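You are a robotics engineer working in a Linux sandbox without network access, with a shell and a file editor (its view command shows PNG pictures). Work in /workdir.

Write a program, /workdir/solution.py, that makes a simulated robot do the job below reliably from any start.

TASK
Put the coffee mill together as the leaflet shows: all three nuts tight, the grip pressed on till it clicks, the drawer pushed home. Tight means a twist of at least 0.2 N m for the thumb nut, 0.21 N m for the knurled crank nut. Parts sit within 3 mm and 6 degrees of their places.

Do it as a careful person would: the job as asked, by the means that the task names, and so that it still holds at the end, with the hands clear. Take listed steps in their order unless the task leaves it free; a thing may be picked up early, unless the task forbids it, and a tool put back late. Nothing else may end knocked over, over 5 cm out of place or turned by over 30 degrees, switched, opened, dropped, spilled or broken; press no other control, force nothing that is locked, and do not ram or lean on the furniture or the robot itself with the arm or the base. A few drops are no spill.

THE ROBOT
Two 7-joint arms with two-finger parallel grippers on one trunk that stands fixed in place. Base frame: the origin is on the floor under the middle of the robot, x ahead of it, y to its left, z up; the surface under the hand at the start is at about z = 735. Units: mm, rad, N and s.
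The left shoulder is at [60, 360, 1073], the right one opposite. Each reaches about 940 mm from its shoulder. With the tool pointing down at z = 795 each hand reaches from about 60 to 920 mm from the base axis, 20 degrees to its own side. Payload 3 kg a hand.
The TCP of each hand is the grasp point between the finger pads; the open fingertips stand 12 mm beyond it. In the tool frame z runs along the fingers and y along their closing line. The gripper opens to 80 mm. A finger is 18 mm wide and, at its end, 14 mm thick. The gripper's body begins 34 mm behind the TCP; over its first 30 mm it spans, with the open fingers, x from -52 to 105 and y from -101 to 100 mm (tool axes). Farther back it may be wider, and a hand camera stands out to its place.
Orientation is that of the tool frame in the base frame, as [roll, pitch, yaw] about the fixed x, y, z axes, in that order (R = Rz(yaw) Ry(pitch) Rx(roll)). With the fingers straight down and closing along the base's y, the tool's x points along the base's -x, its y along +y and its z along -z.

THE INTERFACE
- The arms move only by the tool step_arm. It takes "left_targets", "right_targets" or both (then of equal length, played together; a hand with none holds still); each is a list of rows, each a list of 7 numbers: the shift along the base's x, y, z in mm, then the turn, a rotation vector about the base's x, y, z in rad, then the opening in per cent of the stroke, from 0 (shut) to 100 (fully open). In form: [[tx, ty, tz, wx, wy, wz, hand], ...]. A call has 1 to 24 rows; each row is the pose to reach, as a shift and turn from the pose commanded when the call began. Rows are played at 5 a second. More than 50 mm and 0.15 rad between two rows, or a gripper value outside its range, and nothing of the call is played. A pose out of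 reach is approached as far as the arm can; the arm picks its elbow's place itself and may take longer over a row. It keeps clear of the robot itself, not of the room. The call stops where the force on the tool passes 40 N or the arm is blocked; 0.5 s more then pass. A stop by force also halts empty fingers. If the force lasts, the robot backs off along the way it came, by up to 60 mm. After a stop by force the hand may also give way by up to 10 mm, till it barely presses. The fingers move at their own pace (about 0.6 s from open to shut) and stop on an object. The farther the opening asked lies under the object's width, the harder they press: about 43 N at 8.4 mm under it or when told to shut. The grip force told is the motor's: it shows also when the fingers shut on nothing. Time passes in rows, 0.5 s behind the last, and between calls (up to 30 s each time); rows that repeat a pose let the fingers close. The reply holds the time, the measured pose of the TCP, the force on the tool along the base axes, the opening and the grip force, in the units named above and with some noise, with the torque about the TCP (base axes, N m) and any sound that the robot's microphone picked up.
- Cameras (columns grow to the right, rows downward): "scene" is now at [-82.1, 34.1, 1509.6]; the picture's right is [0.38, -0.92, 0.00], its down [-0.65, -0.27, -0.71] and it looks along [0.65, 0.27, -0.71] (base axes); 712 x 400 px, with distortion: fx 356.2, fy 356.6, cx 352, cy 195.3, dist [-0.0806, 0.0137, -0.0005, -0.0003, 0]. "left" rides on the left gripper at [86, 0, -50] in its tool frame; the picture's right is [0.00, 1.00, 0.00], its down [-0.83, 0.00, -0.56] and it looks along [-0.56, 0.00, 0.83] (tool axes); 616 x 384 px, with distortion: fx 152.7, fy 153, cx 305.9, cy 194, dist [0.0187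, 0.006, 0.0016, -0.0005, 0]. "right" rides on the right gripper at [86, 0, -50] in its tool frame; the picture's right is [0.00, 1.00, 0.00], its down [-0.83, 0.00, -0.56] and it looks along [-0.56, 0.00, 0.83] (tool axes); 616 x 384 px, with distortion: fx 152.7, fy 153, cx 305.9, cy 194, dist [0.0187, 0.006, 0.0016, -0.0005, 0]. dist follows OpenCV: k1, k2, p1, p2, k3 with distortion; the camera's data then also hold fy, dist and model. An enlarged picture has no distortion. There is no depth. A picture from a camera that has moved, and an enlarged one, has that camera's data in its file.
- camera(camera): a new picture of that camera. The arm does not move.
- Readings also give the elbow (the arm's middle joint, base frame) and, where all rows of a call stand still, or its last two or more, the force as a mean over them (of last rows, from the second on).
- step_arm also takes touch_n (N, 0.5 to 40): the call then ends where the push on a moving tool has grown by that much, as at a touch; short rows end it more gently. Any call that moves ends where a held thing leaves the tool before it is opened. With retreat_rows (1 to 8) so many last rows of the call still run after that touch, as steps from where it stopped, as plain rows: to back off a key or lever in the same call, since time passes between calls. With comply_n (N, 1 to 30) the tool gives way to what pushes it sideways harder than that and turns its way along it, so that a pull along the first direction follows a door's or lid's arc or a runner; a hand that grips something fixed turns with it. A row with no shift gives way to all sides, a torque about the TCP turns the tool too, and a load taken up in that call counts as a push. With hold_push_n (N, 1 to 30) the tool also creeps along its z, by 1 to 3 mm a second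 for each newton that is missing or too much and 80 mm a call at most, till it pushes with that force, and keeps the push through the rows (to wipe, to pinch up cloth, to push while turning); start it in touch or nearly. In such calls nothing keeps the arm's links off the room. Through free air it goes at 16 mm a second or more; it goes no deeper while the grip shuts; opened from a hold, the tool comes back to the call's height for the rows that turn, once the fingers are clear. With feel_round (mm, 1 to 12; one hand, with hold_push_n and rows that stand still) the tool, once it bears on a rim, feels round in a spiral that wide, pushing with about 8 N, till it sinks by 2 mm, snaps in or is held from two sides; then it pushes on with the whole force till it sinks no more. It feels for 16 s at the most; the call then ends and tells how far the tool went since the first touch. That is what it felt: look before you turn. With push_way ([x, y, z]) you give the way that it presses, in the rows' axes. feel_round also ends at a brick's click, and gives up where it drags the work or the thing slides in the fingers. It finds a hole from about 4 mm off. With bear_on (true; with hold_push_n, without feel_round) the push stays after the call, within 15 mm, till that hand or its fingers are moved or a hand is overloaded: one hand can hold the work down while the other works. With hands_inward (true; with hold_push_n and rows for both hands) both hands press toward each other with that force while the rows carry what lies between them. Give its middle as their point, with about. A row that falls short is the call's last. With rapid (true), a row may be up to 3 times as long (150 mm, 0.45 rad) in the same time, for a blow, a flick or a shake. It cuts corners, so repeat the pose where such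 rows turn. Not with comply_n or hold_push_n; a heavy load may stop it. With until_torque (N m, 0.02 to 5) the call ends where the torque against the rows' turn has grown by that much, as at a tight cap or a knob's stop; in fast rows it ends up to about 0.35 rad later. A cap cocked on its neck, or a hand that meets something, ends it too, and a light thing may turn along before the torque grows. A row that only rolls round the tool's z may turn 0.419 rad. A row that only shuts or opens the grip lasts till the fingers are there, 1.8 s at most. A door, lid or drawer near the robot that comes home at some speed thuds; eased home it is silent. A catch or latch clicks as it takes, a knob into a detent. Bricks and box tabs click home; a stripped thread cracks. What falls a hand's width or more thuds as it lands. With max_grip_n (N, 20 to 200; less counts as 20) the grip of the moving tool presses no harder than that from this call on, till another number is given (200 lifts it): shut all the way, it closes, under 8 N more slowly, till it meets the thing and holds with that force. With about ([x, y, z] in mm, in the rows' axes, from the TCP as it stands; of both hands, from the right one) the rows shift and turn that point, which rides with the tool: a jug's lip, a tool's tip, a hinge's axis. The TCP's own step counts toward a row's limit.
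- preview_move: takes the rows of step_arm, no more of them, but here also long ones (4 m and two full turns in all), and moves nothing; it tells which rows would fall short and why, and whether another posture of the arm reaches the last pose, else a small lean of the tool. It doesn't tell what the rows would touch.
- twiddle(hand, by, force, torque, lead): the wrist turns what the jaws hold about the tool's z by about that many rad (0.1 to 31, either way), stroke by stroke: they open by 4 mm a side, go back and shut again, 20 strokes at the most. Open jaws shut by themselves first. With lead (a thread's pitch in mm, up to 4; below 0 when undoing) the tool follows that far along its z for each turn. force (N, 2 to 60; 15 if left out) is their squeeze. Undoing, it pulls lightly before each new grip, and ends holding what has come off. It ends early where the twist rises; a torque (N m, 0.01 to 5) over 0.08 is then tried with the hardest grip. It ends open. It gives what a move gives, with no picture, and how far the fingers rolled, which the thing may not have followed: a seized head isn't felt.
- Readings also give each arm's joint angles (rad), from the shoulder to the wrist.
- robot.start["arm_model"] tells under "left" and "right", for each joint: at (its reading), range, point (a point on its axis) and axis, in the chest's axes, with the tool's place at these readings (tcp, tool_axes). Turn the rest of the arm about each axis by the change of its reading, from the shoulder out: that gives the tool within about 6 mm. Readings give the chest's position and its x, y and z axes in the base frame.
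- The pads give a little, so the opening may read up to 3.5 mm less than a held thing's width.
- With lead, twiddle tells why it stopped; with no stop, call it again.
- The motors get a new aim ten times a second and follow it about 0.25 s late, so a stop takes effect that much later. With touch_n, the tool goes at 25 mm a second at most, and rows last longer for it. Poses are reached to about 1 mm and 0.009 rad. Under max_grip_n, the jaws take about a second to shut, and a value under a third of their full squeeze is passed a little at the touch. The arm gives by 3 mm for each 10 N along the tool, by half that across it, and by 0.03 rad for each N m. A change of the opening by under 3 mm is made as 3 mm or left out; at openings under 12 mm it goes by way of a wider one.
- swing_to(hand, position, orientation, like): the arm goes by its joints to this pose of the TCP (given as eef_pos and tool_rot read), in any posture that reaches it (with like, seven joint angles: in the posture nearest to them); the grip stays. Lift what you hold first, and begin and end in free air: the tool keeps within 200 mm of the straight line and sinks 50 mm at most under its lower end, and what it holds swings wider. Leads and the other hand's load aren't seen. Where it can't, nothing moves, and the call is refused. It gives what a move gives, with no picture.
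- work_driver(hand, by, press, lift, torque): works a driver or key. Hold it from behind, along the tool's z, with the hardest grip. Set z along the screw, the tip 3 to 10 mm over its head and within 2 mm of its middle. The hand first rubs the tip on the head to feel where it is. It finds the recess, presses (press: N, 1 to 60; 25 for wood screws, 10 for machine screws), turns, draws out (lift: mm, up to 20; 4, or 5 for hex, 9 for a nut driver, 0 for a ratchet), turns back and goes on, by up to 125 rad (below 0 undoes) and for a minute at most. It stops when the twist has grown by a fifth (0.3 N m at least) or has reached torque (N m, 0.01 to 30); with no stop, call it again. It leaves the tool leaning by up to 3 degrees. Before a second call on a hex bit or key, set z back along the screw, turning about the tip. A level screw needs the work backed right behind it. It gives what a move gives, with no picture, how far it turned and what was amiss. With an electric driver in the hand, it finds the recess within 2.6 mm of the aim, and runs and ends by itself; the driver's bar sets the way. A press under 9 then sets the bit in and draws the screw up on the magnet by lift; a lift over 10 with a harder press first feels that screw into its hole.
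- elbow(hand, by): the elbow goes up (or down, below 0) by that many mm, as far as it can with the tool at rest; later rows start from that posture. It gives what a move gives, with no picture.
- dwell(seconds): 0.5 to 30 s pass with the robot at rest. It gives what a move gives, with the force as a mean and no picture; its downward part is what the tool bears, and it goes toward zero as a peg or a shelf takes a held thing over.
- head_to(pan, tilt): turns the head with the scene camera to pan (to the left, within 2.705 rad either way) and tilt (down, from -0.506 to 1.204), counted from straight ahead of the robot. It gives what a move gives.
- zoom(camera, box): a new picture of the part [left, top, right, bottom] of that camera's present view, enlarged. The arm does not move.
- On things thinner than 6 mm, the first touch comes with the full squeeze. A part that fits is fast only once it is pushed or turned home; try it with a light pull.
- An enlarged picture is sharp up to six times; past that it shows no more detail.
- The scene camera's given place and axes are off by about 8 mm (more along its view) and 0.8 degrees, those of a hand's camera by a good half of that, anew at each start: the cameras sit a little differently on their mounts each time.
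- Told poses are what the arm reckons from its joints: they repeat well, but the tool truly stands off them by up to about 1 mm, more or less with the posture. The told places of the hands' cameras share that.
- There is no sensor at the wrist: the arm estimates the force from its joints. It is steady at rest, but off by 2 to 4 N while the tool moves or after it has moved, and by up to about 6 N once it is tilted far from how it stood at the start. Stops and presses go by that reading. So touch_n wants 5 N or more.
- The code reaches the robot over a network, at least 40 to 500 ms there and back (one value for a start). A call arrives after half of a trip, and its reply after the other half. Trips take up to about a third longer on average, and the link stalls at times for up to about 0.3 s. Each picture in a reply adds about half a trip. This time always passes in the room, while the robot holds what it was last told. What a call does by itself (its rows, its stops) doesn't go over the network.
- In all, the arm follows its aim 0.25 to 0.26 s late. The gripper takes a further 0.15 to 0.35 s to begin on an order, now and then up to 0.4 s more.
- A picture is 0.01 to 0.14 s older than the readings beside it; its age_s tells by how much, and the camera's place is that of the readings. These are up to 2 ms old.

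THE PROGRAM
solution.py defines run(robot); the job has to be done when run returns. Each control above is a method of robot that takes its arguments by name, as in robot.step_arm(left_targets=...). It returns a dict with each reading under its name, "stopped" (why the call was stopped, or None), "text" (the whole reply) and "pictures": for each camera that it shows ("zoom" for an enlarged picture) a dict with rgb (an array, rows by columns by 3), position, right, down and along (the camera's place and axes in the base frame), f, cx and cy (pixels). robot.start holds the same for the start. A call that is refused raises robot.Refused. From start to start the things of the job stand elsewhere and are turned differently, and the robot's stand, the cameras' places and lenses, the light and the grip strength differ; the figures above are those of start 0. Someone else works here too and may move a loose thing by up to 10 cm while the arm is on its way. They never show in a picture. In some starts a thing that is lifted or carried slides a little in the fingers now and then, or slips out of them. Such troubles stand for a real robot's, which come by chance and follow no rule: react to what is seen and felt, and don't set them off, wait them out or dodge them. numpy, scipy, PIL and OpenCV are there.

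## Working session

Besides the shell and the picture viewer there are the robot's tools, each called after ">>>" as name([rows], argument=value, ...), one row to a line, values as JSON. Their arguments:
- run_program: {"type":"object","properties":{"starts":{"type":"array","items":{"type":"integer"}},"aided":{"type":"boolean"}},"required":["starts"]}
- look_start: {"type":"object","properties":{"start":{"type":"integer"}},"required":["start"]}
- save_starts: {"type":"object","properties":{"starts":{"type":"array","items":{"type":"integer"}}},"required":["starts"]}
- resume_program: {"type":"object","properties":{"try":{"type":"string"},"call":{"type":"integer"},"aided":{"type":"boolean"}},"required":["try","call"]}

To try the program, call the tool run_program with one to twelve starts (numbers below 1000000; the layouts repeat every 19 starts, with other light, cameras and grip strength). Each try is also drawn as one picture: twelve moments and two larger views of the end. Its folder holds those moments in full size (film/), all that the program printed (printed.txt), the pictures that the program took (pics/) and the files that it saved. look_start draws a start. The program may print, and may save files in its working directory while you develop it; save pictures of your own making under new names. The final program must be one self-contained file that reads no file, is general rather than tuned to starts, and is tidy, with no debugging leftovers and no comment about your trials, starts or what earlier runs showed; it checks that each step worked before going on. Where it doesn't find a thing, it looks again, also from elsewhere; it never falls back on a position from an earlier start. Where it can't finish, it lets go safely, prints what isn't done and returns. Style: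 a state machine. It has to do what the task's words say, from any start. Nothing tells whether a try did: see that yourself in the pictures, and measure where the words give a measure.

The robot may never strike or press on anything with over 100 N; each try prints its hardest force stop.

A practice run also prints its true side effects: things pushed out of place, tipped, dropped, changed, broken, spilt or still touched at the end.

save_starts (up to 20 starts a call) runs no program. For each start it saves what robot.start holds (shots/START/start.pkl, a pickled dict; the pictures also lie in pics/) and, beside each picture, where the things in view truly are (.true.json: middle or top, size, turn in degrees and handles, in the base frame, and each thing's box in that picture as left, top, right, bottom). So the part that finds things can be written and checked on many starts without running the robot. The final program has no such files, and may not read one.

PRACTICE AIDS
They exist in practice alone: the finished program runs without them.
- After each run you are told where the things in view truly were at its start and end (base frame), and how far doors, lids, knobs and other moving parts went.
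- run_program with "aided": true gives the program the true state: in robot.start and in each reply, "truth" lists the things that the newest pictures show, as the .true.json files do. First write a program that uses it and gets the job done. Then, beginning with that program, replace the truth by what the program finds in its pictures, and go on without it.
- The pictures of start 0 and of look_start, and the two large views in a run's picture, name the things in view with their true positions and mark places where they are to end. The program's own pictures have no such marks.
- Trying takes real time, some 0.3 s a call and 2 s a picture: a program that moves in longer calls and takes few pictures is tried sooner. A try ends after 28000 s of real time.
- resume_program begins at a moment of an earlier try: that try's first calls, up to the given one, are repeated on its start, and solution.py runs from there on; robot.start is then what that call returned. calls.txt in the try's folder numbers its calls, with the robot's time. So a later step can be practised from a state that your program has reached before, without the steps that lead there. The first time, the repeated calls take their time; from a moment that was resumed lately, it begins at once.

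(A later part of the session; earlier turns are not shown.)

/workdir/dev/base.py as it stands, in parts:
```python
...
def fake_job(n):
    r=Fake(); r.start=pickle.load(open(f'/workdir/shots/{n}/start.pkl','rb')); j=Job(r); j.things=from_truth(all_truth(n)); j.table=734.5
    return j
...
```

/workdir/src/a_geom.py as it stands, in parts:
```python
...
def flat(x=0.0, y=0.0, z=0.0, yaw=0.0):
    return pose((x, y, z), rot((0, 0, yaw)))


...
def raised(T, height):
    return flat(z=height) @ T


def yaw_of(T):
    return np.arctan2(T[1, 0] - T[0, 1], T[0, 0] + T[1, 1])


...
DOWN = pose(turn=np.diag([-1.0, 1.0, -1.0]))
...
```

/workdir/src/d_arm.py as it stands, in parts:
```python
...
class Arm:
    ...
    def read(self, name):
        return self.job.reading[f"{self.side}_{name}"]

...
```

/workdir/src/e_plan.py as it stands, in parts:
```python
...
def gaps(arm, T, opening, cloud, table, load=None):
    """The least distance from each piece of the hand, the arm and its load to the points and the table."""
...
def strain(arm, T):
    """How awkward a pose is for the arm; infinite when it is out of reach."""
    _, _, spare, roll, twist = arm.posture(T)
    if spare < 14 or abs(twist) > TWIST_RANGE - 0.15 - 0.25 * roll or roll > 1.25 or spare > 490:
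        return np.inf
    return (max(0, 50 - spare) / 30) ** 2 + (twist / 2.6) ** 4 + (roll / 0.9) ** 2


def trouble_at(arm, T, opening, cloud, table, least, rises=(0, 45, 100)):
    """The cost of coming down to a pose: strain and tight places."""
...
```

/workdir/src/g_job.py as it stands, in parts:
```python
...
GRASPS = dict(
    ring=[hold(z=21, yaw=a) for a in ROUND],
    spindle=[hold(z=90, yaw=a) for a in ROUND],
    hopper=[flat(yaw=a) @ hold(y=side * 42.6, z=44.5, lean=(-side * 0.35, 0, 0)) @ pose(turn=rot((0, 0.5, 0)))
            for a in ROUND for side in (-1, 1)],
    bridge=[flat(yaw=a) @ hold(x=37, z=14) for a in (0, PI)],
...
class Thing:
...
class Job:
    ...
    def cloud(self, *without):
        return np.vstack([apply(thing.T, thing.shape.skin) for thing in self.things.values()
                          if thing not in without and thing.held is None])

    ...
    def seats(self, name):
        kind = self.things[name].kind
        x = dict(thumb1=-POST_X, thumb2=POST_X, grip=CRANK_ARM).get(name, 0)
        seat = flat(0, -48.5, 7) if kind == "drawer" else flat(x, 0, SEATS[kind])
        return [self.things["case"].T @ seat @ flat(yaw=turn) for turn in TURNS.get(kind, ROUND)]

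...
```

```bash
cd /workdir && cat src/c_see.py src/d_arm.py
```

```text
# ---------------------------------------------------------------- seeing

class View:
    """A picture with its camera's pose; `blinds` are (solid, pose) pairs that may hide things."""

    def __init__(self, picture, camera=None, blinds=()):
        self.f = np.array([picture["f"], picture.get("fy", picture["f"])])
        self.centre = np.array([picture["cx"], picture["cy"]])
        self.dist = np.array(picture.get("dist", np.zeros(5)), float)
        self.rgb = picture["rgb"]
        self.size = np.array(self.rgb.shape[1::-1])
        self.T = camera_pose(picture) if camera is None else camera
        self.blinds = list(blinds)
        self.image = cv2.GaussianBlur(self.rgb.astype(np.float32), (0, 0), 0.7)
        self.fields = {}

    def project(self, P):
        q = apply(inv(self.T), P)
        q = q[..., :2] / np.maximum(q[..., 2:], 1e-3)
        return q * self.f + self.centre

    def scale(self, point):
        """Pixels for each mm at a point."""
        return self.f[0] / max(apply(inv(self.T), point)[2], 1.0)

    def inside(self, pixels, margin=3):
        return ((pixels > margin) & (pixels < self.size - 1 - margin)).all(-1)

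    def across(self, edges):
        """Pixels of edge points and the unit normals there."""
        pixels = self.project(edges[:, :3])
        along = unit(self.project(edges[:, :3] + 0.1 * edges[:, 3:]) - pixels)
        return pixels, np.c_[along[:, 1], -along[:, 0]]

    def outline(self, shape, T, gap):
        eye = self.T[:3, 3]
        E = shape.outline(apply(inv(T), eye), gap)
        P = apply(T, E[:, :3])
        keep = self.inside(self.project(P))
        for solid, place in self.blinds:
            keep[keep] = ~solid.hides(apply(inv(place), P[keep]), apply(inv(place), eye))
        return E[keep]

    def seek(self, pixels, normals, reach):
        """How far along its normal the best image edge lies from each pixel, and its contrast."""
        d = np.arange(-reach - 1, reach + 1.01, 0.5)
        along = np.c_[-normals[:, 1], normals[:, 0]]
        line = (pixels[:, None] + normals[:, None] * d[:, None])
        strip = np.mean([sample(self.image, line + k * along[:, None], cv2.INTER_CUBIC) for k in (-2, 0, 2)], 0)
        slope = np.linalg.norm(strip[:, 2:] - strip[:, :-2], axis=2)
        a, b, c = slope[:, :-2], slope[:, 1:-1], slope[:, 2:]
        peak = (b > a) & (b >= c) & (b > 3)
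        offset = d[2:-2] + 0.25 * (a - c) / np.minimum(a - 2 * b + c, -1e-6) * peak
        best = (peak * b / (b + 15) * np.exp(-0.5 * (offset / (0.6 * reach)) ** 2)).argmax(1)
        each = np.arange(len(best))
        return offset[each, best], (b * peak)[each, best]

    def field(self, blur):
        """Edge strength (0 to 1) times the cosine and sine of twice the edge normal's angle."""
        blur = 2.0 ** (round(2 * np.log2(max(blur, 0.7))) / 2)
        if blur not in self.fields:
            soft = cv2.GaussianBlur(self.rgb.astype(np.float32), (0, 0), max(0.7, blur / 2))
            gx, gy = (cv2.Sobel(soft, cv2.CV_32F, *d, scale=max(1, blur / 1.4) / 8) for d in ((1, 0), (0, 1)))
            xx, yy, xy = (gx * gx).sum(2), (gy * gy).sum(2), (gx * gy).sum(2)
            both = np.dstack([xx - yy, 2 * xy]) / (xx + yy + 40)[..., None]
            self.fields[blur] = cv2.GaussianBlur(both, (0, 0), blur / 2)
        return self.fields[blur]


def camera_pose(picture):
    u, _, v = np.linalg.svd(np.array([picture["right"], picture["down"], picture["along"]]).T)
    return pose(picture["position"], u @ v)


def sample(image, pixels, how=cv2.INTER_LINEAR):
    pixels = pixels.astype(np.float32)
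    return cv2.remap(image, pixels[..., 0], pixels[..., 1], how, borderMode=cv2.BORDER_CONSTANT)


def agreement(view, edges, shifts, blur):
    """For each shift of the edges, the sum of their agreement with the picture's edges."""
    _, n = view.across(edges)
    twice = np.c_[n[:, 0] ** 2 - n[:, 1] ** 2, 2 * n[:, 0] * n[:, 1]].astype(np.float32)
    seen = sample(view.field(blur), view.project(edges[None, :, :3] + shifts[:, None]))
    return np.einsum("spk,pk->s", seen, twice)


def snap(outline, T, views, spread, reaches, pivot=None):
    """Moves pose T till the edges from outline(view, T) lie on the pictures' edges.

    `spread` is how far each of the six degrees of freedom may be off, about the frame `pivot`.
    Returns the pose and the share of the edge points that met an edge.
    """
    pivot = T if pivot is None else pivot
    start, back, x = T, inv(pivot), np.zeros(6)
    tiny = np.diag([1e-2] * 3 + [1e-4] * 3)
    prior = np.diag(np.asarray(spread, float) ** -2)

    def placed(change):
        return pivot @ nudge(change) @ back @ start

    for k, reach in enumerate(reaches):
        if k in (0, 2):
            outlines = [outline(view, placed(x)) for view in views]
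        rows, gaps, weights = [], [], []
        for view, E in zip(views, outlines):
            if len(E):
                pixels, normals = view.across(carry(placed(x), E))
                offset, contrast = view.seek(pixels, normals, reach)
                rows.append(np.array([((view.project(apply(placed(x + d), E[:, :3])) - pixels) * normals).sum(1) / d.sum()
                                      for d in tiny]).T)
                gaps.append(offset)
                weights.append(contrast / (contrast + 8))
        if not rows:
            return start, 0.0
        J, gap, weight = np.vstack(rows), np.concatenate(gaps), np.concatenate(weights)
        change = np.zeros(6)
        for soft in np.geomspace(reach, max(0.7, reach / 4), 8):
            w = weight / (1 + ((gap - J @ change) / soft) ** 2) ** 2 / 4
            change = np.linalg.solve(J.T @ (J * w[:, None]) + prior, J.T @ (w * gap) - prior @ x)
        x = x + change
    met = (abs(gap - J @ change) < 1.2) & (weight > 0.35)
    return placed(x), float(met.mean())


def refine(shape, T, views, spread, pivot=None, reaches=(8, 5, 4, 3, 2.5)):
    def outline(view, place):
        return view.outline(shape, place, max(0.5, 4.5 / view.scale(place[:3, 3])))
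    return snap(outline, T, views, spread, reaches, pivot)


def search(shape, T, views, axes, span, grain, turns=(np.eye(4),)):
    """For each pose turn @ T its best shift by up to `span` along two axes; the best come first."""
    steps = np.arange(-span, span + grain / 2, grain)
    shifts = np.stack(np.meshgrid(steps, steps), -1).reshape(-1, 2) @ np.asarray(axes, float)
    found = []
    for turn in turns:
        place, total, count = turn @ T, np.zeros(len(shifts)), 0
        for view in views:
            E = carry(place, view.outline(shape, place, 2.5 * grain))
            if len(E):
                total += agreement(view, E, shifts, grain * view.scale(place[:3, 3]))
                count += len(E)
        found.append((total.max() / (count + 5), pose(shifts[total.argmax()]) @ place))
    return [place for _, place in sorted(found, key=lambda pair: -pair[0])]


def best_fit(shape, starts, views, spread, pivot=None):
    return max((refine(shape, T, views, spread, pivot) for T in starts), key=lambda fit: fit[1])


def about(T, vector):
    """A turn by a rotation vector given in frame T, about its origin."""
    return T @ pose(turn=rot(vector)) @ inv(T)


# ---------------------------------------------------------------- the arms

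UPPER_ARM, FOREARM, WRIST_BACK, WRIST_ASIDE = 326.6, 392.8, 207.0, 88.0
TWIST_MIDDLE, TWIST_RANGE = -0.785, 2.86


class Trouble(Exception):
    """A step did not go as meant."""


def square_to(v, axis):
    return v - (v @ axis) * axis


class Arm:
    def __init__(self, job, side):
        self.job, self.side = job, side
        self.sign = 1 if side == "left" else -1
        start = job.robot.start
        self.lens = View(start["pictures"][side])
        self.shoulder = start["chest position"] + np.array(start["arm_model"][side]["point"][0]) @ start["chest axes"]
        self.mount = inv(self.T) @ self.lens.T
        self.opening = self.width
        self.load = None

    def read(self, name):
        return self.job.reading[f"{self.side}_{name}"]

    @property
    def T(self):
        return pose(self.read("eef_pos"), Rotation.from_euler("xyz", self.read("tool_rot")).as_matrix())

    @property
    def width(self):
        return self.read("grip_width")

    @property
    def force(self):
        return np.array(self.read("wrist_force"))

    def posture(self, T):
        """Elbow, wrist, spare reach, forearm roll and wrist twist (from mid-range) with the elbow up."""
        z, knuckle = T[:3, 2], apply(T, (0, 0, -WRIST_BACK))
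        level = unit((knuckle - self.shoulder) * (1, 1, 0))
        hinge = np.cross((0, 0, 1), level)
        out = ahead = unit(np.cross(z, hinge))
        for _ in range(5):
            wrist = knuckle - WRIST_ASIDE * out
            far = np.linalg.norm(wrist - self.shoulder)
            hinge = unit(np.cross((0, 0, 1), wrist - self.shoulder))
            rise = np.arccos(np.clip((UPPER_ARM ** 2 + far ** 2 - FOREARM ** 2) / (2 * UPPER_ARM * far), -1, 1))
            elbow = self.shoulder + rot(-rise * hinge) @ (wrist - self.shoulder) * UPPER_ARM / far
            found = unit(square_to(rot(0.212 * hinge) @ (wrist - elbow), z))
            out = unit(out + found * np.sign(found @ ahead))
        roll = np.arccos(np.clip(np.cross(out, z) @ hinge, -1, 1))
        twist = wrap(self.sign * np.arctan2(-out @ T[:3, 1], -out @ T[:3, 0]) - TWIST_MIDDLE)
        return elbow, wrist, UPPER_ARM + FOREARM - far, roll, twist

    def bearing(self, T):
        return np.arctan2(T[1, 3] - self.shoulder[1], T[0, 3] - self.shoulder[0])

    def between(self, A, B, pace=45.0, swing=0.14):
        """Poses from A to B that turn the way the wrist can go."""
        yaws = [yaw_of(T @ DOWN) for T in (A, B)]
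        leans = [rotvec((flat(yaw=-yaw) @ T @ DOWN)[:3, :3]) for yaw, T in zip(yaws, (A, B))]
        turn = wrap(yaws[1] - yaws[0])
        if abs(turn) > 0.2:
            wanted = self.sign * (self.posture(B)[4] - self.posture(A)[4]) + wrap(self.bearing(B) - self.bearing(A))
            turn += 2 * PI * round((wanted - turn) / (2 * PI))
        angle = abs(turn) + np.linalg.norm(leans[1] - leans[0])
        n = max(1, int(np.ceil(max(np.linalg.norm(B[:3, 3] - A[:3, 3]) / pace, angle / swing))))
        return [flat(*(A[:3, 3] + s * (B[:3, 3] - A[:3, 3])), yaws[0] + s * turn)
                @ pose(turn=rot(leans[0] + s * (leans[1] - leans[0]))) @ DOWN for s in np.arange(1, n + 1) / n]

    def rows(self, poses, origin):
        return [[float(v) for v in (*(T[:3, 3] - origin[:3, 3]), *rotvec(T[:3, :3] @ origin[:3, :3].T),
                                    np.clip(self.opening / 0.8, 0, 100))] for T in poses]

    def play(self, poses, **options):
        """Runs through the poses; returns why it stopped early, or None."""
        origin = self.T
        for k in range(0, len(poses), 20):
            part = poses[k:k + 20]
            stop = self.job.call("step_arm", **{f"{self.side}_targets": self.rows(part, origin)}, **options)["stopped"]
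            if stop:
                return stop
            origin = part[-1]
        return None

    def go(self, *goals, pace=45.0, swing=0.14, rest=0, **options):
        poses = [self.T]
        for goal in goals:
            poses += self.between(poses[-1], goal, pace, swing)
        return self.play(poses[1:] + poses[-1:] * rest, **options)

    def off(self, goal):
        """How far the tool is from a pose, with a degree counted as two mm."""
        error = inv(goal) @ self.T
        return max(np.linalg.norm(error[:3, 3]), 115 * np.linalg.norm(rotvec(error[:3, :3])))

    def move(self, *goals, within=3.0, **options):
        """A move through free air that has to arrive."""
        stop = self.go(*goals, **options)
        for _ in range(3):
            if stop or not within < self.off(goals[-1]) < 15:
                break
            stop = self.go(goals[-1])
        if stop or self.off(goals[-1]) > max(within, 3):
            raise Trouble(f"the {self.side} arm did not arrive ({stop or 'it fell short'})")

    def jaws(self, opening, **options):
        self.opening = opening
        self.play([self.T], **options)

    def zoom(self, middle, size):
        """An enlarged picture round a pixel; `size` is its share of the whole view."""
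        half = self.lens.size / 2 * np.clip(size, 1 / 6, 0.99)
        middle = np.clip(middle, half + 0.01, self.lens.size - half - 0.01)
        shot = self.job.call("zoom", camera=self.side, box=[float(v) for v in (*(middle - half), *(middle + half))])
        return View(shot["pictures"]["zoom"], self.T @ self.mount, [(Solid(*hand_shape(self.width).pieces[:9]), self.T)])

    def picture(self, point, radius):
        """An enlarged picture of what lies within a radius of a point."""
        q = apply(inv(self.T @ self.mount), point)
        ray = q[:2] / q[2]
        k1, k2 = self.lens.dist[:2]
        middle = ray * (1 + k1 * (ray @ ray) + k2 * (ray @ ray) ** 2) * self.lens.f + self.lens.centre
        return self.zoom(middle, self.lens.f[1] * radius * np.hypot(1, ray[1]) / q[2] / (self.lens.size[1] / 2))

    def calibrate(self):
        """Finds where the camera truly sits, from the look of the open finger pads."""
        views = [self.picture(apply(self.T, (0, side * (self.width / 2 + 5), 0)), 19) for side in (-1, 1)]
        pads = pad_edges(self.width - 0.15)
        for view in views:
            view.T = self.mount

        def outline(view, T):
            return pads[view.inside(view.project(apply(T, pads[:, :3])))]

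        steps = np.arange(-9, 9.1, 0.75)
        shifts = np.stack(np.meshgrid(steps, steps, steps), -1).reshape(-1, 3)
        scores = sum(agreement(view, outline(view, np.eye(4))[::3], shifts, 6) for view in views)
        T, share = snap(outline, pose(shifts[scores.argmax()]), views, [3] * 3 + [0.008] * 3, (10, 7, 5, 3, 2.5, 2.5))
        self.mount = inv(T) @ self.mount
        return share
```

```bash
cd /workdir && cat src/e_plan.py src/g_job.py
```

```text
# ---------------------------------------------------------------- room for the hand

def to_segment(P, a, b):
    along = np.clip((P - a) @ (b - a) / ((b - a) @ (b - a)), 0, 1)
    return np.linalg.norm(P - a - along[:, None] * (b - a), axis=1)


def gaps(arm, T, opening, cloud, table, load=None):
    """The least distance from each piece of the hand, the arm and its load to the points and the table."""
    elbow, wrist = arm.posture(T)[:2]
    pieces = hand_shape(opening).pieces
    local = apply(inv(T), cloud)
    near = local[(abs(local - (25, 0, -75)) < (115, 135, 120)).all(1)]
    found = [piece.distance(near).min(initial=50) for piece in pieces]
    found += [T[2, 3] - table + min((piece.ends * T[2, :3]).min(0).sum() for piece in pieces)]
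    high = cloud[cloud[:, 2] > min(wrist[2], T[2, 3] + 100) - 90]
    for a, b in ((apply(T, (0, 0, -170)), apply(T, (0, 0, -230))), (apply(T, (0, 0, -WRIST_BACK)), wrist), (wrist, elbow)):
        found.append(to_segment(high, a, b).min(initial=200) - 62)
    if load is not None:
        found.append(Box(*SHAPES[load.kind].ends.T).distance(apply(inv(load.held), local)).min(initial=50))
    return np.array(found)


def strain(arm, T):
    """How awkward a pose is for the arm; infinite when it is out of reach."""
    _, _, spare, roll, twist = arm.posture(T)
    if spare < 14 or abs(twist) > TWIST_RANGE - 0.15 - 0.25 * roll or roll > 1.25 or spare > 490:
        return np.inf
    return (max(0, 50 - spare) / 30) ** 2 + (twist / 2.6) ** 4 + (roll / 0.9) ** 2


def trouble_at(arm, T, opening, cloud, table, least, rises=(0, 45, 100)):
    """The cost of coming down to a pose: strain and tight places."""
    cost = max(strain(arm, raised(T, rise)) for rise in (0, rises[-1]))
    if np.isfinite(cost):
        room = np.min([gaps(arm, raised(T, rise), opening, cloud, table) for rise in rises], 0)
        if np.delete(room, -4).min() < least or room[-4] < 0.5:
            return np.inf
        cost += (np.maximum(0, 1 - room / 14) ** 2).sum() * 3
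    return cost


def route(arm, goal, cloud, table):
    """Waypoints to a pose: up, across at the lowest height that is clear, and down."""
    start = arm.T
    for height in np.arange(max(start[2, 3], goal[2, 3]), table + 420, 20):
        A, B = raised(start, height - start[2, 3]), raised(goal, height - goal[2, 3])
        room = [gaps(arm, T, max(arm.opening, arm.width), cloud, table, arm.load).min()
                for T in [A] + arm.between(A, B, 20, 0.15)]
        if min(room) >= min(22, max(6, min(room[0], room[-1]) - 1)):
            return [A, B, goal]
    raise Trouble("no clear way for the arm")


# ---------------------------------------------------------------- the job

def hold(x=0.0, y=0.0, z=0.0, yaw=0.0, lean=(0, 0, 0)):
    """A pose of the hand in a part's frame; the camera looks along `yaw`."""
    return flat(x, y, z, yaw) @ pose(turn=rot(lean)) @ DOWN


ROUND = np.arange(24) * PI / 12
WIDTHS = dict(ring=42, spindle=12, hopper=2.5, bridge=21.6, thumb=26.4, crank=22, knurled=29.2, grip=31.6, drawer=56.6)
GRASPS = dict(
    ring=[hold(z=21, yaw=a) for a in ROUND],
    spindle=[hold(z=90, yaw=a) for a in ROUND],
    hopper=[flat(yaw=a) @ hold(y=side * 42.6, z=44.5, lean=(-side * 0.35, 0, 0)) @ pose(turn=rot((0, 0.5, 0)))
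            for a in ROUND for side in (-1, 1)],
    bridge=[flat(yaw=a) @ hold(x=37, z=14) for a in (0, PI)],
    thumb=[hold(z=16, yaw=a) for a in ROUND],
    crank=[hold(z=14.5, yaw=a) for a in (0, PI)],
    knurled=[hold(z=16, yaw=a) for a in ROUND],
    grip=[hold(z=26, yaw=a) for a in ROUND],
    drawer=[hold(y=12, z=30, yaw=side * PI / 2, lean=(0, side * 0.45, 0)) @ np.eye(4) for side in (-1, 1)])
TURNS = dict(ring=(0, PI), spindle=ROUND[::6], bridge=(0, PI), crank=(0,), drawer=(0,))
RISES = dict(ring=19, spindle=44, hopper=105, bridge=59, thumb=16, crank=29, knurled=17, grip=23)
DROPS = dict(ring=6, hopper=4)
ON_TABLE = (5, 5, 0.5, 0.003, 0.003, 0.1)
IN_HAND = (3, 0.3, 3, 0.02, 0.1, 0.02)
XY = np.eye(3)[:2]


class Lost(Trouble):
    """A thing is not where it was thought to be."""


class Thing:
    def __init__(self, kind, T):
        self.kind, self.T = kind, T
        self.held = self.bias = None
        self.done = False

    @property
    def shape(self):
        return SHAPES[self.kind]


class Job:
    def __init__(self, robot):
        self.robot, self.reading = robot, robot.start
        self.arms = [Arm(self, "left"), Arm(self, "right")]
        self.things = {}

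    def call(self, name, **arguments):
        reply = getattr(self.robot, name)(**arguments)
        if "left_eef_pos" in reply:
            self.reading = reply
        return reply

    def cloud(self, *without):
        return np.vstack([apply(thing.T, thing.shape.skin) for thing in self.things.values()
                          if thing not in without and thing.held is None])

    def travel(self, arm, goal, **options):
        arm.move(*route(arm, goal, self.cloud(), self.table), **options)

    def view(self, arm, thing, T):
        """A close picture of a thing at a pose, with all that may hide it."""
        ends = thing.shape.ends
        view = arm.picture(apply(T, ends.mean(0)), np.linalg.norm(ends[1] - ends[0]) * 0.36 + 8)
        view.blinds += self.blinds(thing)
        return view

    def blinds(self, thing):
        for arm in self.arms:
            if arm.load:
                arm.load.T = arm.T @ arm.load.held
        return [(other.shape, other.T) for other in self.things.values()
                if other is not thing and np.linalg.norm(other.T[:2, 3] - thing.T[:2, 3]) < 220]

    def locate(self, arm, thing, earlier=(), span=5):
        view = self.view(arm, thing, thing.T)
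        T, share = best_fit(thing.shape, search(thing.shape, thing.T, [view], XY, span, 1), [view], ON_TABLE)
        if share < 0.45:
            raise Lost(f"the {thing.kind} is not in its place")
        if earlier and np.linalg.norm((T - thing.T)[:3, 3]) < 1.5:
            T, share = refine(thing.shape, T, [*earlier, view], ON_TABLE, reaches=(4, 3, 2.5))
        thing.T = T
        return view

    def seats(self, name):
        kind = self.things[name].kind
        x = dict(thumb1=-POST_X, thumb2=POST_X, grip=CRANK_ARM).get(name, 0)
        seat = flat(0, -48.5, 7) if kind == "drawer" else flat(x, 0, SEATS[kind])
        return [self.things["case"].T @ seat @ flat(yaw=turn) for turn in TURNS.get(kind, ROUND)]

    def plan(self, arm, name):
        thing = self.things[name]
        cloud, opening = self.cloud(thing), WIDTHS[thing.kind] + 15
        known, best = {}, (np.inf, None, None)
        for grasp in GRASPS[thing.kind]:
            first = trouble_at(arm, thing.T @ grasp, opening, cloud, self.table, 3)
            for seat in self.seats(name) if first < best[0] else ():
                T = seat @ grasp
                if thing.kind == "drawer":
                    T = seat @ flat(y=-45) @ grasp
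                T = raised(T, DROPS.get(thing.kind, 0))
                key = (np.round(T, 2) + 0.0).tobytes()
                if key not in known:
                    known[key] = trouble_at(arm, T, opening - 7, cloud, self.table, 0.5)
                if first + known[key] < best[0]:
                    best = (first + known[key], grasp, seat)
        return best

    def pick(self, arm, thing, grasp):
        width = WIDTHS[thing.kind]
        arm.opening = width + 15
        clear = thing.shape.ends[1, 2] + 18 - grasp[2, 3]
        self.travel(arm, raised(thing.T @ grasp, clear + 60))
        high = self.locate(arm, thing)
        arm.move(raised(thing.T @ grasp, clear))
        self.locate(arm, thing, [high])
        if arm.go(thing.T @ grasp, pace=5, touch_n=9):
            arm.go(raised(arm.T, 40))
            raise Trouble(f"the hand met something on its way to the {thing.kind}")
        arm.jaws(0)
        if not width - 4 < arm.width < width + 2.5 + 3 * (thing.kind == "hopper"):
            raise Trouble(f"the {thing.kind} is not between the fingers")
        thing.held, thing.bias, arm.load = inv(arm.T) @ thing.T, np.eye(4), thing
        if thing.kind != "hopper":
            view = self.view(arm, thing, thing.T)
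            T, share = refine(thing.shape, thing.T, [view], (1, 1, 0.03, 0.01, 0.01, 0.05))
            free, _ = refine(thing.shape, T, [view], IN_HAND, pivot=arm.T)
            thing.held, thing.bias = inv(arm.T) @ T, inv(T) @ free
        arm.move(raised(arm.T, 30), pace=10)
        self.check_load(arm)

    def check_load(self, arm):
        thing = arm.load
        T = arm.T @ thing.held @ thing.bias
        view = self.view(arm, thing, T)
        pivot = arm.T @ pose((0, 0, 5))
        spread = (3, 0.6, 3, 0.1, 0.1, 0.1) if thing.kind == "hopper" else IN_HAND
        found, share = refine(thing.shape, T, [view], spread, pivot)
        if share < 0.78:
            others = (-0.1, 0, 0.1) if thing.kind == "hopper" else (0,)
            turns = [about(pivot, (a, b, c)) for a in others for b in np.arange(-4, 5) * 0.06 for c in others]
            starts = search(thing.shape, T, [view], arm.T[:3, [0, 2]].T, 8, 1, turns)[:3]
            found, share = best_fit(thing.shape, [found] + starts, [view], spread, pivot)
        slip = inv(T) @ found
        if np.linalg.norm(slip[:3, 3]) > 0.5 or tilt_of(slip) > 0.012 or abs(yaw_of(slip)) > 0.012:
            thing.held = inv(arm.T) @ found @ inv(thing.bias)
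        thing.T = arm.T @ thing.held

    def sight_case(self, arm):
        case = self.things["case"]
        view = arm.picture(apply(case.T, (0, 0, 85)), 60)
        view.blinds += self.blinds(case)
        spread = (2, 2, 0.15, 0.001, 0.001, 0.03)
        T, share = refine(case.shape, case.T, [view], spread)
        if share < 0.75:
            starts = search(case.shape, case.T, [view], XY, 12, 1.5, [about(case.T, (0, 0, a * 0.03)) for a in range(-4, 5)])
            T, share = best_fit(case.shape, [T] + starts[:2], [view], spread)
        self.move_case(T)

    def move_case(self, T):
        change = T @ inv(self.things["case"].T)
        for thing in self.things.values():
            if thing.done or thing.kind == "case":
                thing.T = change @ thing.T

    def seat(self, arm, seat):
        """Lowers the load onto its seat (given in the case's frame), feeling round where it catches."""
        thing, case = arm.load, self.things["case"]
        rise, enough = RISES[thing.kind], DROPS.get(thing.kind, 1.5)

        def left():
            return (inv(case.T @ seat) @ arm.T @ thing.held)[2, 3]

        self.travel(arm, raised(case.T @ seat @ inv(thing.held), rise + 1))
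        for _ in range(4):
            self.check_load(arm)
            self.sight_case(arm)
            arm.move(raised(case.T @ seat @ inv(thing.held), rise))
            for _ in range(3):
                arm.go(raised(arm.T, enough - 3 - left()), pace=1.6, touch_n=6)
                caught = left()
                print("   down", desc(inv(case.T @ seat) @ arm.T @ thing.held))
                if caught < enough:
                    break
                arm.play([arm.T] * 4, hold_push_n=5, feel_round=2)
                print("   felt", desc(inv(case.T @ seat) @ arm.T @ thing.held))
                if left() < enough or caught - left() < 1.5:
                    break
            self.check_load(arm)
            print("   seen", desc(inv(case.T @ seat) @ arm.T @ thing.held))
            if left() < enough and tilt_of(thing.T) < 0.08:
                return
            rise = min(RISES[thing.kind], left() + 8)
            arm.move(raised(arm.T, rise - left()), pace=5)
        raise Trouble(f"the {thing.kind} does not go onto its seat")

    def release(self, arm, wider=9):
        thing = arm.load
        thing.T = arm.T @ thing.held
        arm.jaws(arm.width + wider)
        thing.held = arm.load = None
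```

```bash
cd /workdir && cat dev/common.py dev/base.py dev/e6.py mk.sh log.sh; cat dev/bundle.py
```

```text
import pickle, os, time
np.set_printoptions(precision=2,suppress=True,linewidth=200)
def desc(T):
    return f'{T[:3,3].round(2)} yaw {np.degrees(yaw_of(T)):.2f} tilt {np.degrees(rotvec((flat(yaw=-yaw_of(T))@T)[:3,:3])[:2]).round(2)}'
NAMES=dict(case='coffee mill case',ring='ring burr',spindle='burr spindle',hopper='brass mill hopper',bridge='bearing bridge',crank='mill crank',drawer='wooden mill drawer',thumb='thumb nut',knurled='knurled crank nut',grip='crank grip',block='spindle block')
class D: n=0; job=None; truth=None; pics=True; fits=[]
def overlay(view,items,name,s=1.0):
    im=cv2.resize(view.rgb[...,::-1],None,fx=s,fy=s,interpolation=cv2.INTER_CUBIC)
    for shape,T in items:
        E=view.outline(shape,T,7/view.scale(T[:3,3]))
        for u in view.project(apply(T,E[:,:3])): cv2.circle(im,(int((u[0]+.5)*s*8-4),int((u[1]+.5)*s*8-4)),6,(255,0,255),-1,cv2.LINE_AA,3)
    cv2.imwrite(f'o{D.n:03d}_{name}.jpg',im,[1,92])
_refine=refine
def refine(shape,T,views,spread,pivot=None,**k):
    T2,q=_refine(shape,T,views,spread,pivot,**k)
    kind=next((k for k,s in SHAPES.items() if s is shape),'x')
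    print(f'   [{D.n}] fit {kind} {desc(T2)} share {q:.2f} | moved {desc(inv(T)@T2)}')
    if D.pics: overlay(views[-1],[(shape,T2)],kind)
    v=views[-1]; pickle.dump((kind,v.rgb,v.f,v.centre,v.T,T2,D.job.reading),open(f'f{D.n:03d}_{kind}.pkl','wb'))
    return T2,q
_call=Job.call
def call(s,name,**k):
    D.n+=1; D.job=s
    r=_call(s,name,**k)
    if r.get('truth'): D.truth=r['truth']
    if name not in('zoom','camera'):
        extra=[l for l in r['text'].split('\n') if not l.startswith(('t:','left_','right_','chest','head ','left joints','right joints','stops so far'))]
        if extra or r['stopped']: print("   !",D.n,name,str(extra or r["stopped"]).replace("the force on the tool changed by as much as was asked; the commanded pose now lies on the row's line, as far along as the tool got","TOUCH")[:260])
    return r
Job.call=call
def show(a,tag=''):
    print(f'[{D.n}]',tag,'t',a.job.reading['t'],desc(a.T@DOWN),'F',a.force,'M',a.read('wrist_torque'),'w',a.width,a.read('grip_force'))
def true(kind): return [(t['centre'],t['yaw'],t['tilt']) for t in D.truth if t['name']==NAMES[kind]]
def from_truth(things):
    out={}
    for kind,name in NAMES.items():
        for i,t in enumerate([t for t in things if t['name']==name]):
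            T=flat(*t['centre'][:2],t['foot_top_z'][0]-.5+8*(kind=='spindle'),np.radians(t['yaw']))@flat(-39.7*(kind=='crank'),-31.3*(kind=='drawer'))
            out[kind+(str(i+1) if kind=='thumb' else '')]=Thing(kind,T)
    out['block']=Thing('block',raised(out['spindle'].T,-14))
    return out
def all_truth(n):
    import json
    best={}
    for c in('scene','left','right'):
        ts=json.load(open(f'/workdir/shots/{n%19}/pics/000_{c}.true.json'))['things']
        for t in ts: best[(t['name'],tuple(t['centre']))]=t
    return list(best.values())
def scene(j,P,rad,name):
    v=j.scene_lens; P=np.array(P,float); uv=v.project(P); h=max(30,rad*v.scale(P))
    uv=np.clip(uv,[h*1.78+1,h+1],[711-h*1.78,399-h])
    r=j.call('zoom',camera='scene',box=[float(x) for x in(uv[0]-h*1.78,uv[1]-h,uv[0]+h*1.78,uv[1]+h)])
    cv2.imwrite(f'o{D.n:03d}_{name}.jpg',r['pictures']['zoom']['rgb'][...,::-1])
def checkpoint(j,tag):
    r=j.robot; j.robot=None
    rd=j.reading; j.reading={k:v for k,v in rd.items() if k!='pictures'}
    st=dict(j.__dict__); arms=[{k:v for k,v in a.__dict__.items() if k not in('job','lens')} for a in j.arms]
    things={k:dict(t.__dict__) for k,t in j.things.items()}
    names={id(t):k for k,t in j.things.items()}
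    for a in arms: a['load']=names.get(id(a['load']))
    rest={k:v for k,v in st.items() if k not in('arms','things','robot','reading','scene_lens')}
    rest={k:(('arm',v.side) if isinstance(v,Arm) else ('thing',names[id(v)]) if isinstance(v,Thing) else v) for k,v in rest.items()}
    pickle.dump((D.n,arms,things,rest),open(f'ck{D.n:03d}.pkl','wb')); j.robot=r; j.reading=rd
    print(f'=== checkpoint {D.n} {tag}')
def restore(robot,path,start):
    st=pickle.load(open(f'/workdir/shots/{start}/start.pkl','rb'))
    now=dict(robot.start); robot.start.update({k:st[k] for k in('pictures','arm_model')})
    j=Job(robot); j.scene_lens=View(st['pictures']['scene']); D.job=j
    D.n,arms,things,rest=pickle.load(open('/workdir/runs/'+path,'rb'))
    for k,d in things.items(): j.things[k]=Thing(d['kind'],d['T']); j.things[k].__dict__.update(d)
    for a,d in zip(j.arms,arms): a.__dict__.update(d); a.load=j.things.get(d['load'])
    for k,v in rest.items():
        if isinstance(v,tuple) and len(v)==2 and isinstance(v[0],str) and v[0] in('arm','thing'): v=j.things[v[1]] if v[0]=='thing' else j.arms[v[1]=='right']
        setattr(j,k,v)
    return j
import sys,os
src=''.join(open(f'/workdir/src/{n}').read() for n in sorted(os.listdir('/workdir/src')) if n.endswith('.py'))
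exec(compile(src,'src','exec'))
_r=refine
exec(compile(open('/workdir/dev/common.py').read(),'common','exec'))
refine=_r
def draw(view,items,s=1.5,gap=7):
    im=cv2.resize(view.rgb[...,::-1],None,fx=s,fy=s,interpolation=cv2.INTER_CUBIC)
    for shape,T in items:
        E=view.outline(shape,T,gap/view.scale(T[:3,3]))
        for u in view.project(apply(T,E[:,:3])): cv2.circle(im,(int((u[0]+.5)*s*8-4),int((u[1]+.5)*s*8-4)),7,(255,0,255),-1,cv2.LINE_AA,3)
    return im
class Fake: pass
def fake_job(n):
    r=Fake(); r.start=pickle.load(open(f'/workdir/shots/{n}/start.pkl','rb')); j=Job(r); j.things=from_truth(all_truth(n)); j.table=734.5
    return j
def loadfit(p):
    kind,rgb,f,c,cam,T,rd=pickle.load(open(p,'rb'))
    v=View(dict(rgb=rgb,f=f[0],fy=f[1],cx=c[0],cy=c[1]),cam)
    hs=[(pose(rd[s+'_eef_pos'],Rotation.from_euler('xyz',rd[s+'_tool_rot']).as_matrix()),rd[s+'_grip_width']) for s in('left','right')]
    H,w=min(hs,key=lambda h:np.linalg.norm(h[0][:3,3]-cam[:3,3])); v.blinds=[(Solid(*hand_shape(w).pieces[:9]),H)]; v.hand=H; v.w=w
    return kind,v,T
def after(j,a,th):
    case=j.things['case']
    j.release(a); a.move(raised(a.T,max(40,915-a.T[2,3]+25)),pace=15); show(a,'clear')
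    th.T=raised(th.T,-(th.T[2,3]-case.T[2,3]-SEATS[th.kind])); th.done=True; j.sight_case(a)
    v=j.view(a,th,th.T)
    th.T,q=best_fit(th.shape,search(th.shape,th.T,[v],XY,5,1),[v],(1,1,1,.03,.03,.05)); print('in case',desc(inv(case.T)@th.T),true(th.kind),true('case'))
def run(robot):
    j=restore(robot,'008_start2/ck010.pkl',2); a,b=j.arms
    j.things['leaflet']=Thing('leaflet',flat(826,669,735,np.radians(-97)))
    case=j.things['case']
    for name in('ring','spindle','hopper','bridge'):
        th=j.things[name]
        cost,grasp,seat=j.plan(a,name); print(name,cost,desc(grasp@DOWN),desc(seat))
        j.pick(a,th,grasp); show(a,'picked'); print('held',desc(inv(th.held)@DOWN))
        checkpoint(j,name+' picked')
        j.seat(a,inv(case.T)@seat); show(a,'seated')
        after(j,a,th)
        checkpoint(j,name+' done')
#!/bin/bash
cd /workdir; cat src/*.py dev/common.py $1 > solution.py; python3 -m py_compile solution.py
#!/bin/bash
cd /workdir; d=$(ls -d runs/* | tail -1); [ -n "$2" ] && d=$(ls -d runs/$2*); echo $d; grep -vE "${1:-XXXX}" $d/printed.txt | sed 's/ | moved.*//; s/the commanded pose is now the measured one//' | cut -c1-200
exec(open('/workdir/dev/base.py').read())
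from scipy.spatial import cKDTree
from scipy.optimize import least_squares
def bundle(make,p0,groups,sig=None,rounds=(8,5,3,2.5),camsig=0.25,verbose=True):
    """groups: list of (views,T,spread). returns params, poses"""
    names=list(p0); p=np.array([p0[k] for k in names],float); pstart=p.copy()
    sig=np.array([(sig or {}).get(k,2.0) for k in names])
    Ts=[g[1] for g in groups]; X=[np.zeros(6) for g in groups]
    for reach in rounds:
      for it in range(2):
        S=make(dict(zip(names,p))); Ss=[make(dict(zip(names,p+0.05*np.eye(len(p))[i]))) for i in range(len(p))]
        n=len(p)+6*len(groups); H=np.zeros((n,n)); g=np.zeros(n); shares=[]
        for gi,(views,T0,spread) in enumerate(groups):
            T=T0@nudge(X[gi])
            for v in views:
                gap=max(.5,4/v.scale(T[:3,3])); E=v.outline(S,T,gap)
                px,nm=v.across(carry(T,E)); off,con=v.seek(px,nm,reach)
                J=np.zeros((len(E),n)); eye=apply(inv(T),v.T[:3,3])
                for i,S2 in enumerate(Ss):
                    E2=S2.edges(eye,gap/2); k=cKDTree(np.c_[E2[:,:3],abs(E2[:,3:])*.5]).query(np.c_[E[:,:3],abs(E[:,3:])*.5])[1]
                    p2,n2=v.across(carry(T,E2[k])); d=p2-px
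                    E1=S.edges(eye,gap/2) if i==0 else E1
                    if i==0:
                        k1=cKDTree(np.c_[E1[:,:3],abs(E1[:,3:])*.5]).query(np.c_[E[:,:3],abs(E[:,3:])*.5])[1]; p1,n1=v.across(carry(T,E1[k1])); base=((p1-px)*unit(nm+n1*np.sign((n1*nm).sum(1))[:,None])).sum(1)
                    J[:,i]=np.clip(((d*unit(nm+n2*np.sign((n2*nm).sum(1))[:,None])).sum(1)-base)/.05,-2*v.scale(T[:3,3]),2*v.scale(T[:3,3]))
                for i,d in enumerate(np.diag([1e-2]*3+[1e-4]*3)):
                    J[:,len(p)+6*gi+i]=((v.project(apply(T0@nudge(X[gi]+d),E[:,:3]))-px)*nm).sum(1)/d.sum()
                w=con/(con+8)/(1+(off/max(.8,reach/2.5))**2)**2/4
                H+=J.T@(J*w[:,None]); g+=J.T@(w*off); shares.append(((abs(off)<1.2)&(con>4)).mean())
        pr=np.r_[sig,np.concatenate([np.array(g_[2],float) for g_ in groups])]**-2
        cur=np.r_[p-pstart,np.concatenate(X)]
        d=np.linalg.solve(H+np.diag(pr),g-pr*cur); p=p+d[:len(p)]
        X=[x+d[len(p)+6*i:len(p)+6*i+6] for i,x in enumerate(X)]
    sd=np.sqrt(np.diag(np.linalg.inv(H+np.diag(pr))))
    if verbose: print(' '.join(f'{k}={x:.2f}({s:.2f})' for k,x,s in zip(names,p,sd)),'\nshares',np.round(shares,2))
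    return dict(zip(names,p)),[g[1]@nudge(x) for g,x in zip(groups,X)]
def tile(ims,cols):
    ims=ims+[ims[0]*0]*(-len(ims)%cols)
    return np.vstack([np.hstack(ims[i:i+cols]) for i in range(0,len(ims),cols)])
```

View /workdir/start0/pics/000_scene.png

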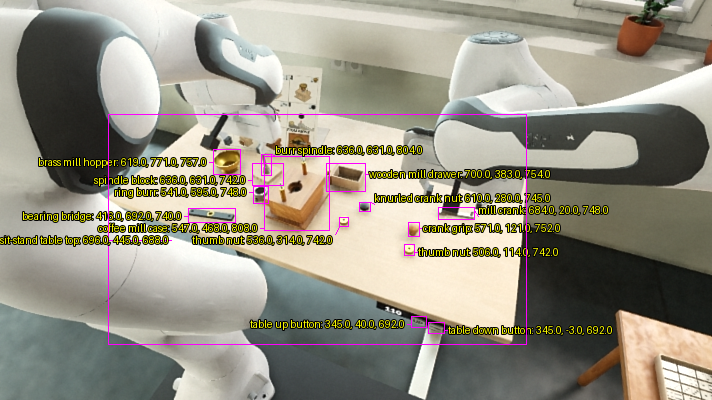

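```bash
cd /workdir && ls runs pics runs/0*/ | head -120; cat dev/e7.py dev/e8.py; cat shots/2/pics/000_scene.true.json | head -60
```

```text
pics:

runs:
002_start1
003_start1
004_start1
005_start1
006_start0
007_start2
008_start2
009_start2
010_start2
011_start2
012_start2
013_start2
014_start2
015_start2

runs/002_start1/:
calls.txt
film
film.png
pics
printed.txt
solution.py
z0_zoom.png
z10_zoom.png
z11_zoom.png
z1_zoom.png
z2_zoom.png
z3_zoom.png
z4_zoom.png
z5_zoom.png
z6_zoom.png
z7_zoom.png
z8_zoom.png
z9_zoom.png

runs/003_start1/:
calls.txt
film
film.png
pics
printed.txt
solution.py

runs/004_start1/:
calls.txt
film
film.png
pics
printed.txt
solution.py

runs/005_start1/:
calls.txt
film
film.png
log.pkl
pics
printed.txt
solution.py
v00_hopper.png
v01_hopper.png
v02_hopper.png
v03_bridge.png
v04_bridge.png
v05_f80.png
v06_f80.png
v07_f24.png
v08_f24.png
v09_f0.png
v10_f0.png
v11_ring.png
v12_ring.png
v13_spindle.png
v14_spindle.png
v15_spindle.png
v16_spindle.png
v17_spindle.png
v18_spindle.png
v19_drawer.png
v20_drawer.png
v21_drawer.png
v22_drawer.png
v23_crank.png
v24_crank.png
v25_crank.png
v26_thumb.png
v27_thumb.png
v28_knurl.png
v29_knurl.png
v30_grip.png
v31_grip.png
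v32_case.png
v33_case.png
v34_case.png
v35_case.png
v36_case.png
v37_case.png

runs/006_start0/:
calls.txt
film
film.png
front.pkl
hop.pkl
o01_hopper.png
o02_ring.png
o03_case.png
o04_case.png
o05_case.png
o06_ring.png
o07_held_ring.png
o08_held_ring.png
o09_s.png
o10_s.png
o11_case.png
o12_ring.png
pics
def run(robot):
    j=restore(robot,'008_start2/ck010.pkl',2); a,b=j.arms
    for G in (flat(600,300,960,-.5)@DOWN, flat(780,300,960,.8)@DOWN,flat(450,500,900,-1.5)@DOWN):
        a.go(G); cmd=[G.copy()]
        def step(*Ts,**k):
            j.call('step_arm',left_targets=a.rows(Ts,cmd[0]),**k); cmd[0]=Ts[-1]
        def err(tag): 
            e=a.T@inv(cmd[0]); print(f'{tag:14s}',(a.T-cmd[0])[:3,3],np.degrees(rotvec(e[:3,:3])),a.force)
        err('arrive'); step(G,G,G); err('rest')
        for d in((.5,0,0),(1,0,0),(1.5,0,0),(1,0,0),(.5,0,0),(0,0,0),(0,.5,0),(0,1,0),(0,1.5,0),(0,1,0),(0,.5,0),(0,0,0)):
            step(pose(d)@G); err(str(d))
        for z in(-5,-10,-15):
            step(*[raised(G,z+k) for k in(4,3,2,1,0)]); err(f'down {z}')
        step(G);err('up')
        for _ in range(2):
            step(*[pose((r*np.cos(k*PI/2),r*np.sin(k*PI/2),0))@G for k,r in enumerate(np.linspace(2,0,10))]); err('dither')
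            step(*[raised(G,-k) for k in range(1,8)]); err('down 7')
            step(G)
def run(robot):
    j=restore(robot,'008_start2/ck010.pkl',2); a,b=j.arms; D.pics=False
    th=j.things['ring']; case=j.things['case']; seat=flat(z=66.7,yaw=PI)
    j.pick(a,th,hold(z=20,yaw=-PI/4)); H0=th.held.copy(); checkpoint(j,'picked')
    j.travel(a,raised(case.T@seat@inv(th.held),20)); j.check_load(a); j.sight_case(a)
    def where(): return inv(case.T@seat)@a.T@th.held
    for e,f in [((0,0),5),((.7,0),5),((-.7,0),5),((0,.7),5),((0,-.7),5),((0,0),8),((.7,0),8),((-.7,0),8),((0,.7),8),((0,-.7),8),((0,0),3),((.7,0),3)]:
        def at(z): return case.T@seat@pose((e[0],e[1],z))@inv(th.held)
        a.go(at(18)); a.go(at(14.5),pace=1); s=f'aim {e} {f}N from {where()[:3,3]}'; t=j.reading['t']
        r=j.call('step_arm',left_targets=[[0,0,0,0,0,0,0]]*4,hold_push_n=f,feel_round=2); s+=f" {j.reading['t']-t:.1f}s end {where()[:3,3]}"
        j.check_load(a); print('>>',s,desc(where()),'held',desc(inv(th.held)@DOWN),str(r['stopped'])[27:70])
        if where()[2,3]<7:
            a.go(raised(a.T,1)); a.jaws(50); th.T=case.T@seat; a.go(raised(th.T@inv(H0),7.5)); a.jaws(0); th.held=inv(a.T)@th.T
            a.go(raised(a.T,7.5),pace=2); a.go(raised(a.T,12),pace=2)
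            a.go(case.T@flat(0,33,100)@seat@flat(z=-66.7)@inv(th.held)); a.go(raised(a.T,-21),pace=2,touch_n=6); th.T=a.T@th.held
            a.jaws(50); a.go(raised(th.T@inv(H0),0)); a.jaws(0); th.held=H0.copy(); a.go(raised(a.T,7)); j.check_load(a); a.go(at(20))
        else: a.go(raised(a.T,20-where()[2,3]),pace=6)
        j.check_load(a); j.sight_case(a)
{"time_s": 0.0, "things": [{"name": "coffee mill case", "centre": [626.0, 311.0, 808.0], "size": [160.0, 132.0, 147.0], "yaw": -163.0, "tilt": 0, "foot_top_z": [735.0, 882.0], "box": [310, 128, 351, 192]}, {"name": "ring burr", "centre": [459.0, 700.0, 748.0], "size": [56.0, 41.0, 27.0], "yaw": 71.0, "tilt": 0, "foot_top_z": [735.0, 762.0], "box": [196, 174, 212, 189]}, {"name": "burr spindle", "centre": [654.0, 555.0, 804.0], "size": [27.0, 27.0, 126.0], "yaw": -89.0, "tilt": 0, "foot_top_z": [741.0, 867.0], "box": [263, 125, 273, 155]}, {"name": "brass mill hopper", "centre": [611.0, 743.0, 757.0], "size": [88.0, 88.0, 45.0], "yaw": 163.0, "tilt": 0, "foot_top_z": [735.0, 780.0], "box": [203, 135, 229, 159]}, {"name": "bearing bridge", "centre": [479.0, 548.0, 740.0], "size": [142.0, 22.0, 10.0], "yaw": 78.0, "tilt": 0, "foot_top_z": [735.0, 745.0], "box": [229, 179, 268, 200]}, {"name": "mill crank", "centre": [637.0, -55.0, 748.0], "size": [103.0, 22.0, 27.0], "yaw": -12.0, "tilt": 0, "foot_top_z": [735.0, 762.0], "box": [432, 182, 447, 208]}, {"name": "wooden mill drawer", "centre": [436.0, 376.0, 754.0], "size": [67.0, 120.0, 39.0], "yaw": 177.0, "tilt": 0, "foot_top_z": [735.0, 774.0], "box": [271, 193, 313, 224]}, {"name": "thumb nut", "centre": [584.0, 64.0, 742.0], "size": [27.0, 26.0, 15.0], "yaw": 51.0, "tilt": 0, "foot_top_z": [735.0, 750.0], "box": [397, 194, 406, 203]}, {"name": "thumb nut", "centre":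 [718.0, 156.0, 742.0], "size": [27.0, 26.0, 15.0], "yaw": -121.0, "tilt": 0, "foot_top_z": [735.0, 750.0], "box": [379, 161, 386, 168]}, {"name": "knurled crank nut", "centre": [396.0, 183.0, 745.0], "size": [30.0, 29.0, 20.0], "yaw": 21.0, "tilt": 0, "foot_top_z": [735.0, 755.0], "box": [342, 232, 352, 242]}, {"name": "crank grip", "centre": [458.0, 85.0, 752.0], "size": [31.0, 31.0, 34.0], "yaw": -107.0, "tilt": 0, "foot_top_z": [735.0, 769.0], "box": [381, 220, 392, 233]}, {"name": "table up button", "centre": [345.0, -10.0, 692.0], "handles": [[342.0, -10.0, 692.0]], "moves": "slides", "axis": [1.0, 0.0, 0.0], "now": -0.0, "shut_open": [0.0, 2.0], "box": [402, 275, 415, 283]}, {"name": "table down button", "centre": [345.0, -53.0, 692.0], "handles": [[342.0, -53.0, 692.0]], "moves": "slides", "axis": [1.0, 0.0, 0.0], "now": -0.0, "shut_open": [0.0, 2.0], "box": [417, 278, 430, 288]}, {"name": "spindle block", "centre": [654.0, 555.0, 742.0], "size": [70.0, 70.0, 14.0], "yaw": -89.0, "tilt": 0, "foot_top_z": [735.0, 749.0], "box": [257, 145, 283, 164]}]}
```

```bash
cd /workdir && cat > /tmp/t.py <<'E'
exec(open('/workdir/dev/base.py').read())
j=fake_job(2); a=j.arms[0]
j.things['leaflet']=Thing('leaflet',flat(826,669,735,np.radians(-97)))
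th=j.things['ring']; cloud=j.cloud(th)
for g in GRASPS['ring'][::3]:
    print(np.degrees(yaw_of(g@DOWN)).round(), trouble_at(a,th.T@g,57,cloud,j.table,3), gaps(a,th.T@g,57,cloud,j.table).round(1))
    T=raised(j.seats('ring')[0]@g,6)
    print('   ',strain(a,T),gaps(a,T,50,cloud,j.table).round(1))
E
python3 /tmp/t.py
```

```text
0.0 0.4487825475488839 [ 50.   49.3  46.2  46.2  50.   50.   50.   50.   24.5  36.   50.   47.6  50.   50.    9.  122.7 138.  138. ]
    0.33182827286128397 [ 0.5 18.  26.5 36.5  0.5 18.  26.5 36.5 32.7 26.1  5.1  5.1  7.7 43.7 81.  67.9 92.4 96. ]
45.0 1.0562825415895465 [ 50.   50.   50.   50.   50.   50.   50.   50.   10.   36.   50.   47.6  50.   50.    9.  122.7 138.  138. ]
    0.04357985948780498 [ 0.5 18.  25.6 25.6  0.5 18.  25.6 25.6 15.1  9.  20.  23.2 30.4 43.7 81.  67.9 92.4 96. ]
90.0 inf [ 50.   50.   50.   50.   40.   39.   38.5  38.5  44.6  50.   50.   30.3  41.9  50.    9.  122.7 138.  138. ]
    0.0005745849228141047 [  0.5   8.7   2.2   2.2   0.5   8.7   2.2   2.2 -12.    5.7  37.7  49.5  44.7  43.7  81.   67.9  92.4  96. ]
135.0 1.4111238348747148 [ 50.   50.   50.   50.   39.7  34.2  27.7  34.9  44.9  50.   50.   13.   40.6  50.    9.  122.7 138.  138. ]
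    0.0004701605866105958 [ 0.5 18.  25.5 25.5  0.5 18.  25.5 25.5 15.   8.4 20.1 22.3 30.7 43.7 81.  67.9 92.4 96. ]
180.0 0.6244020753118117 [ 50.   50.   50.   50.   50.   49.3  46.2  46.2  24.5  36.   47.9  50.   50.   50.    9.  122.7 138.  138. ]
    0.04076197612412091 [ 0.5 18.  26.5 36.5  0.5 18.  26.5 36.5 32.7 26.1  5.2  5.2  7.7 43.7 81.  67.9 92.4 96. ]
-135.0 0.6529271453514978 [ 50.   50.   50.   50.   50.   50.   50.   50.   10.   36.   47.9  50.   50.   50.    9.  122.7 138.  138. ]
    0.3187830994048987 [ 0.5 18.  25.6 25.6  0.5 18.  25.6 25.6 15.1  9.  20.  22.1 30.4 43.7 81.  67.9 92.4 96. ]
-90.0 0.3827417599792938 [ 40.   39.   38.5  38.5  50.   50.   50.   50.   44.6  50.   49.3  50.   50.   50.    9.  122.7 138.  138. ]
    inf [  0.5   8.7   2.2   2.2   0.5   8.7   2.2   2.2 -12.    5.7  37.7  49.5  44.7  43.7  81.   67.9  92.4  96. ]
-45.0 0.38442018996084326 [ 39.7  34.2  27.7  34.9  50.   50.   50.   50.   44.9  50.   50.   50.   50.   50.    9.  122.7 138.  138. ]
    inf [ 0.5 18.  25.5 25.5  0.5 18.  25.5 25.5 15.   8.4 20.1 23.9 30.7 43.7 81.  67.9 92.4 96. ]
```

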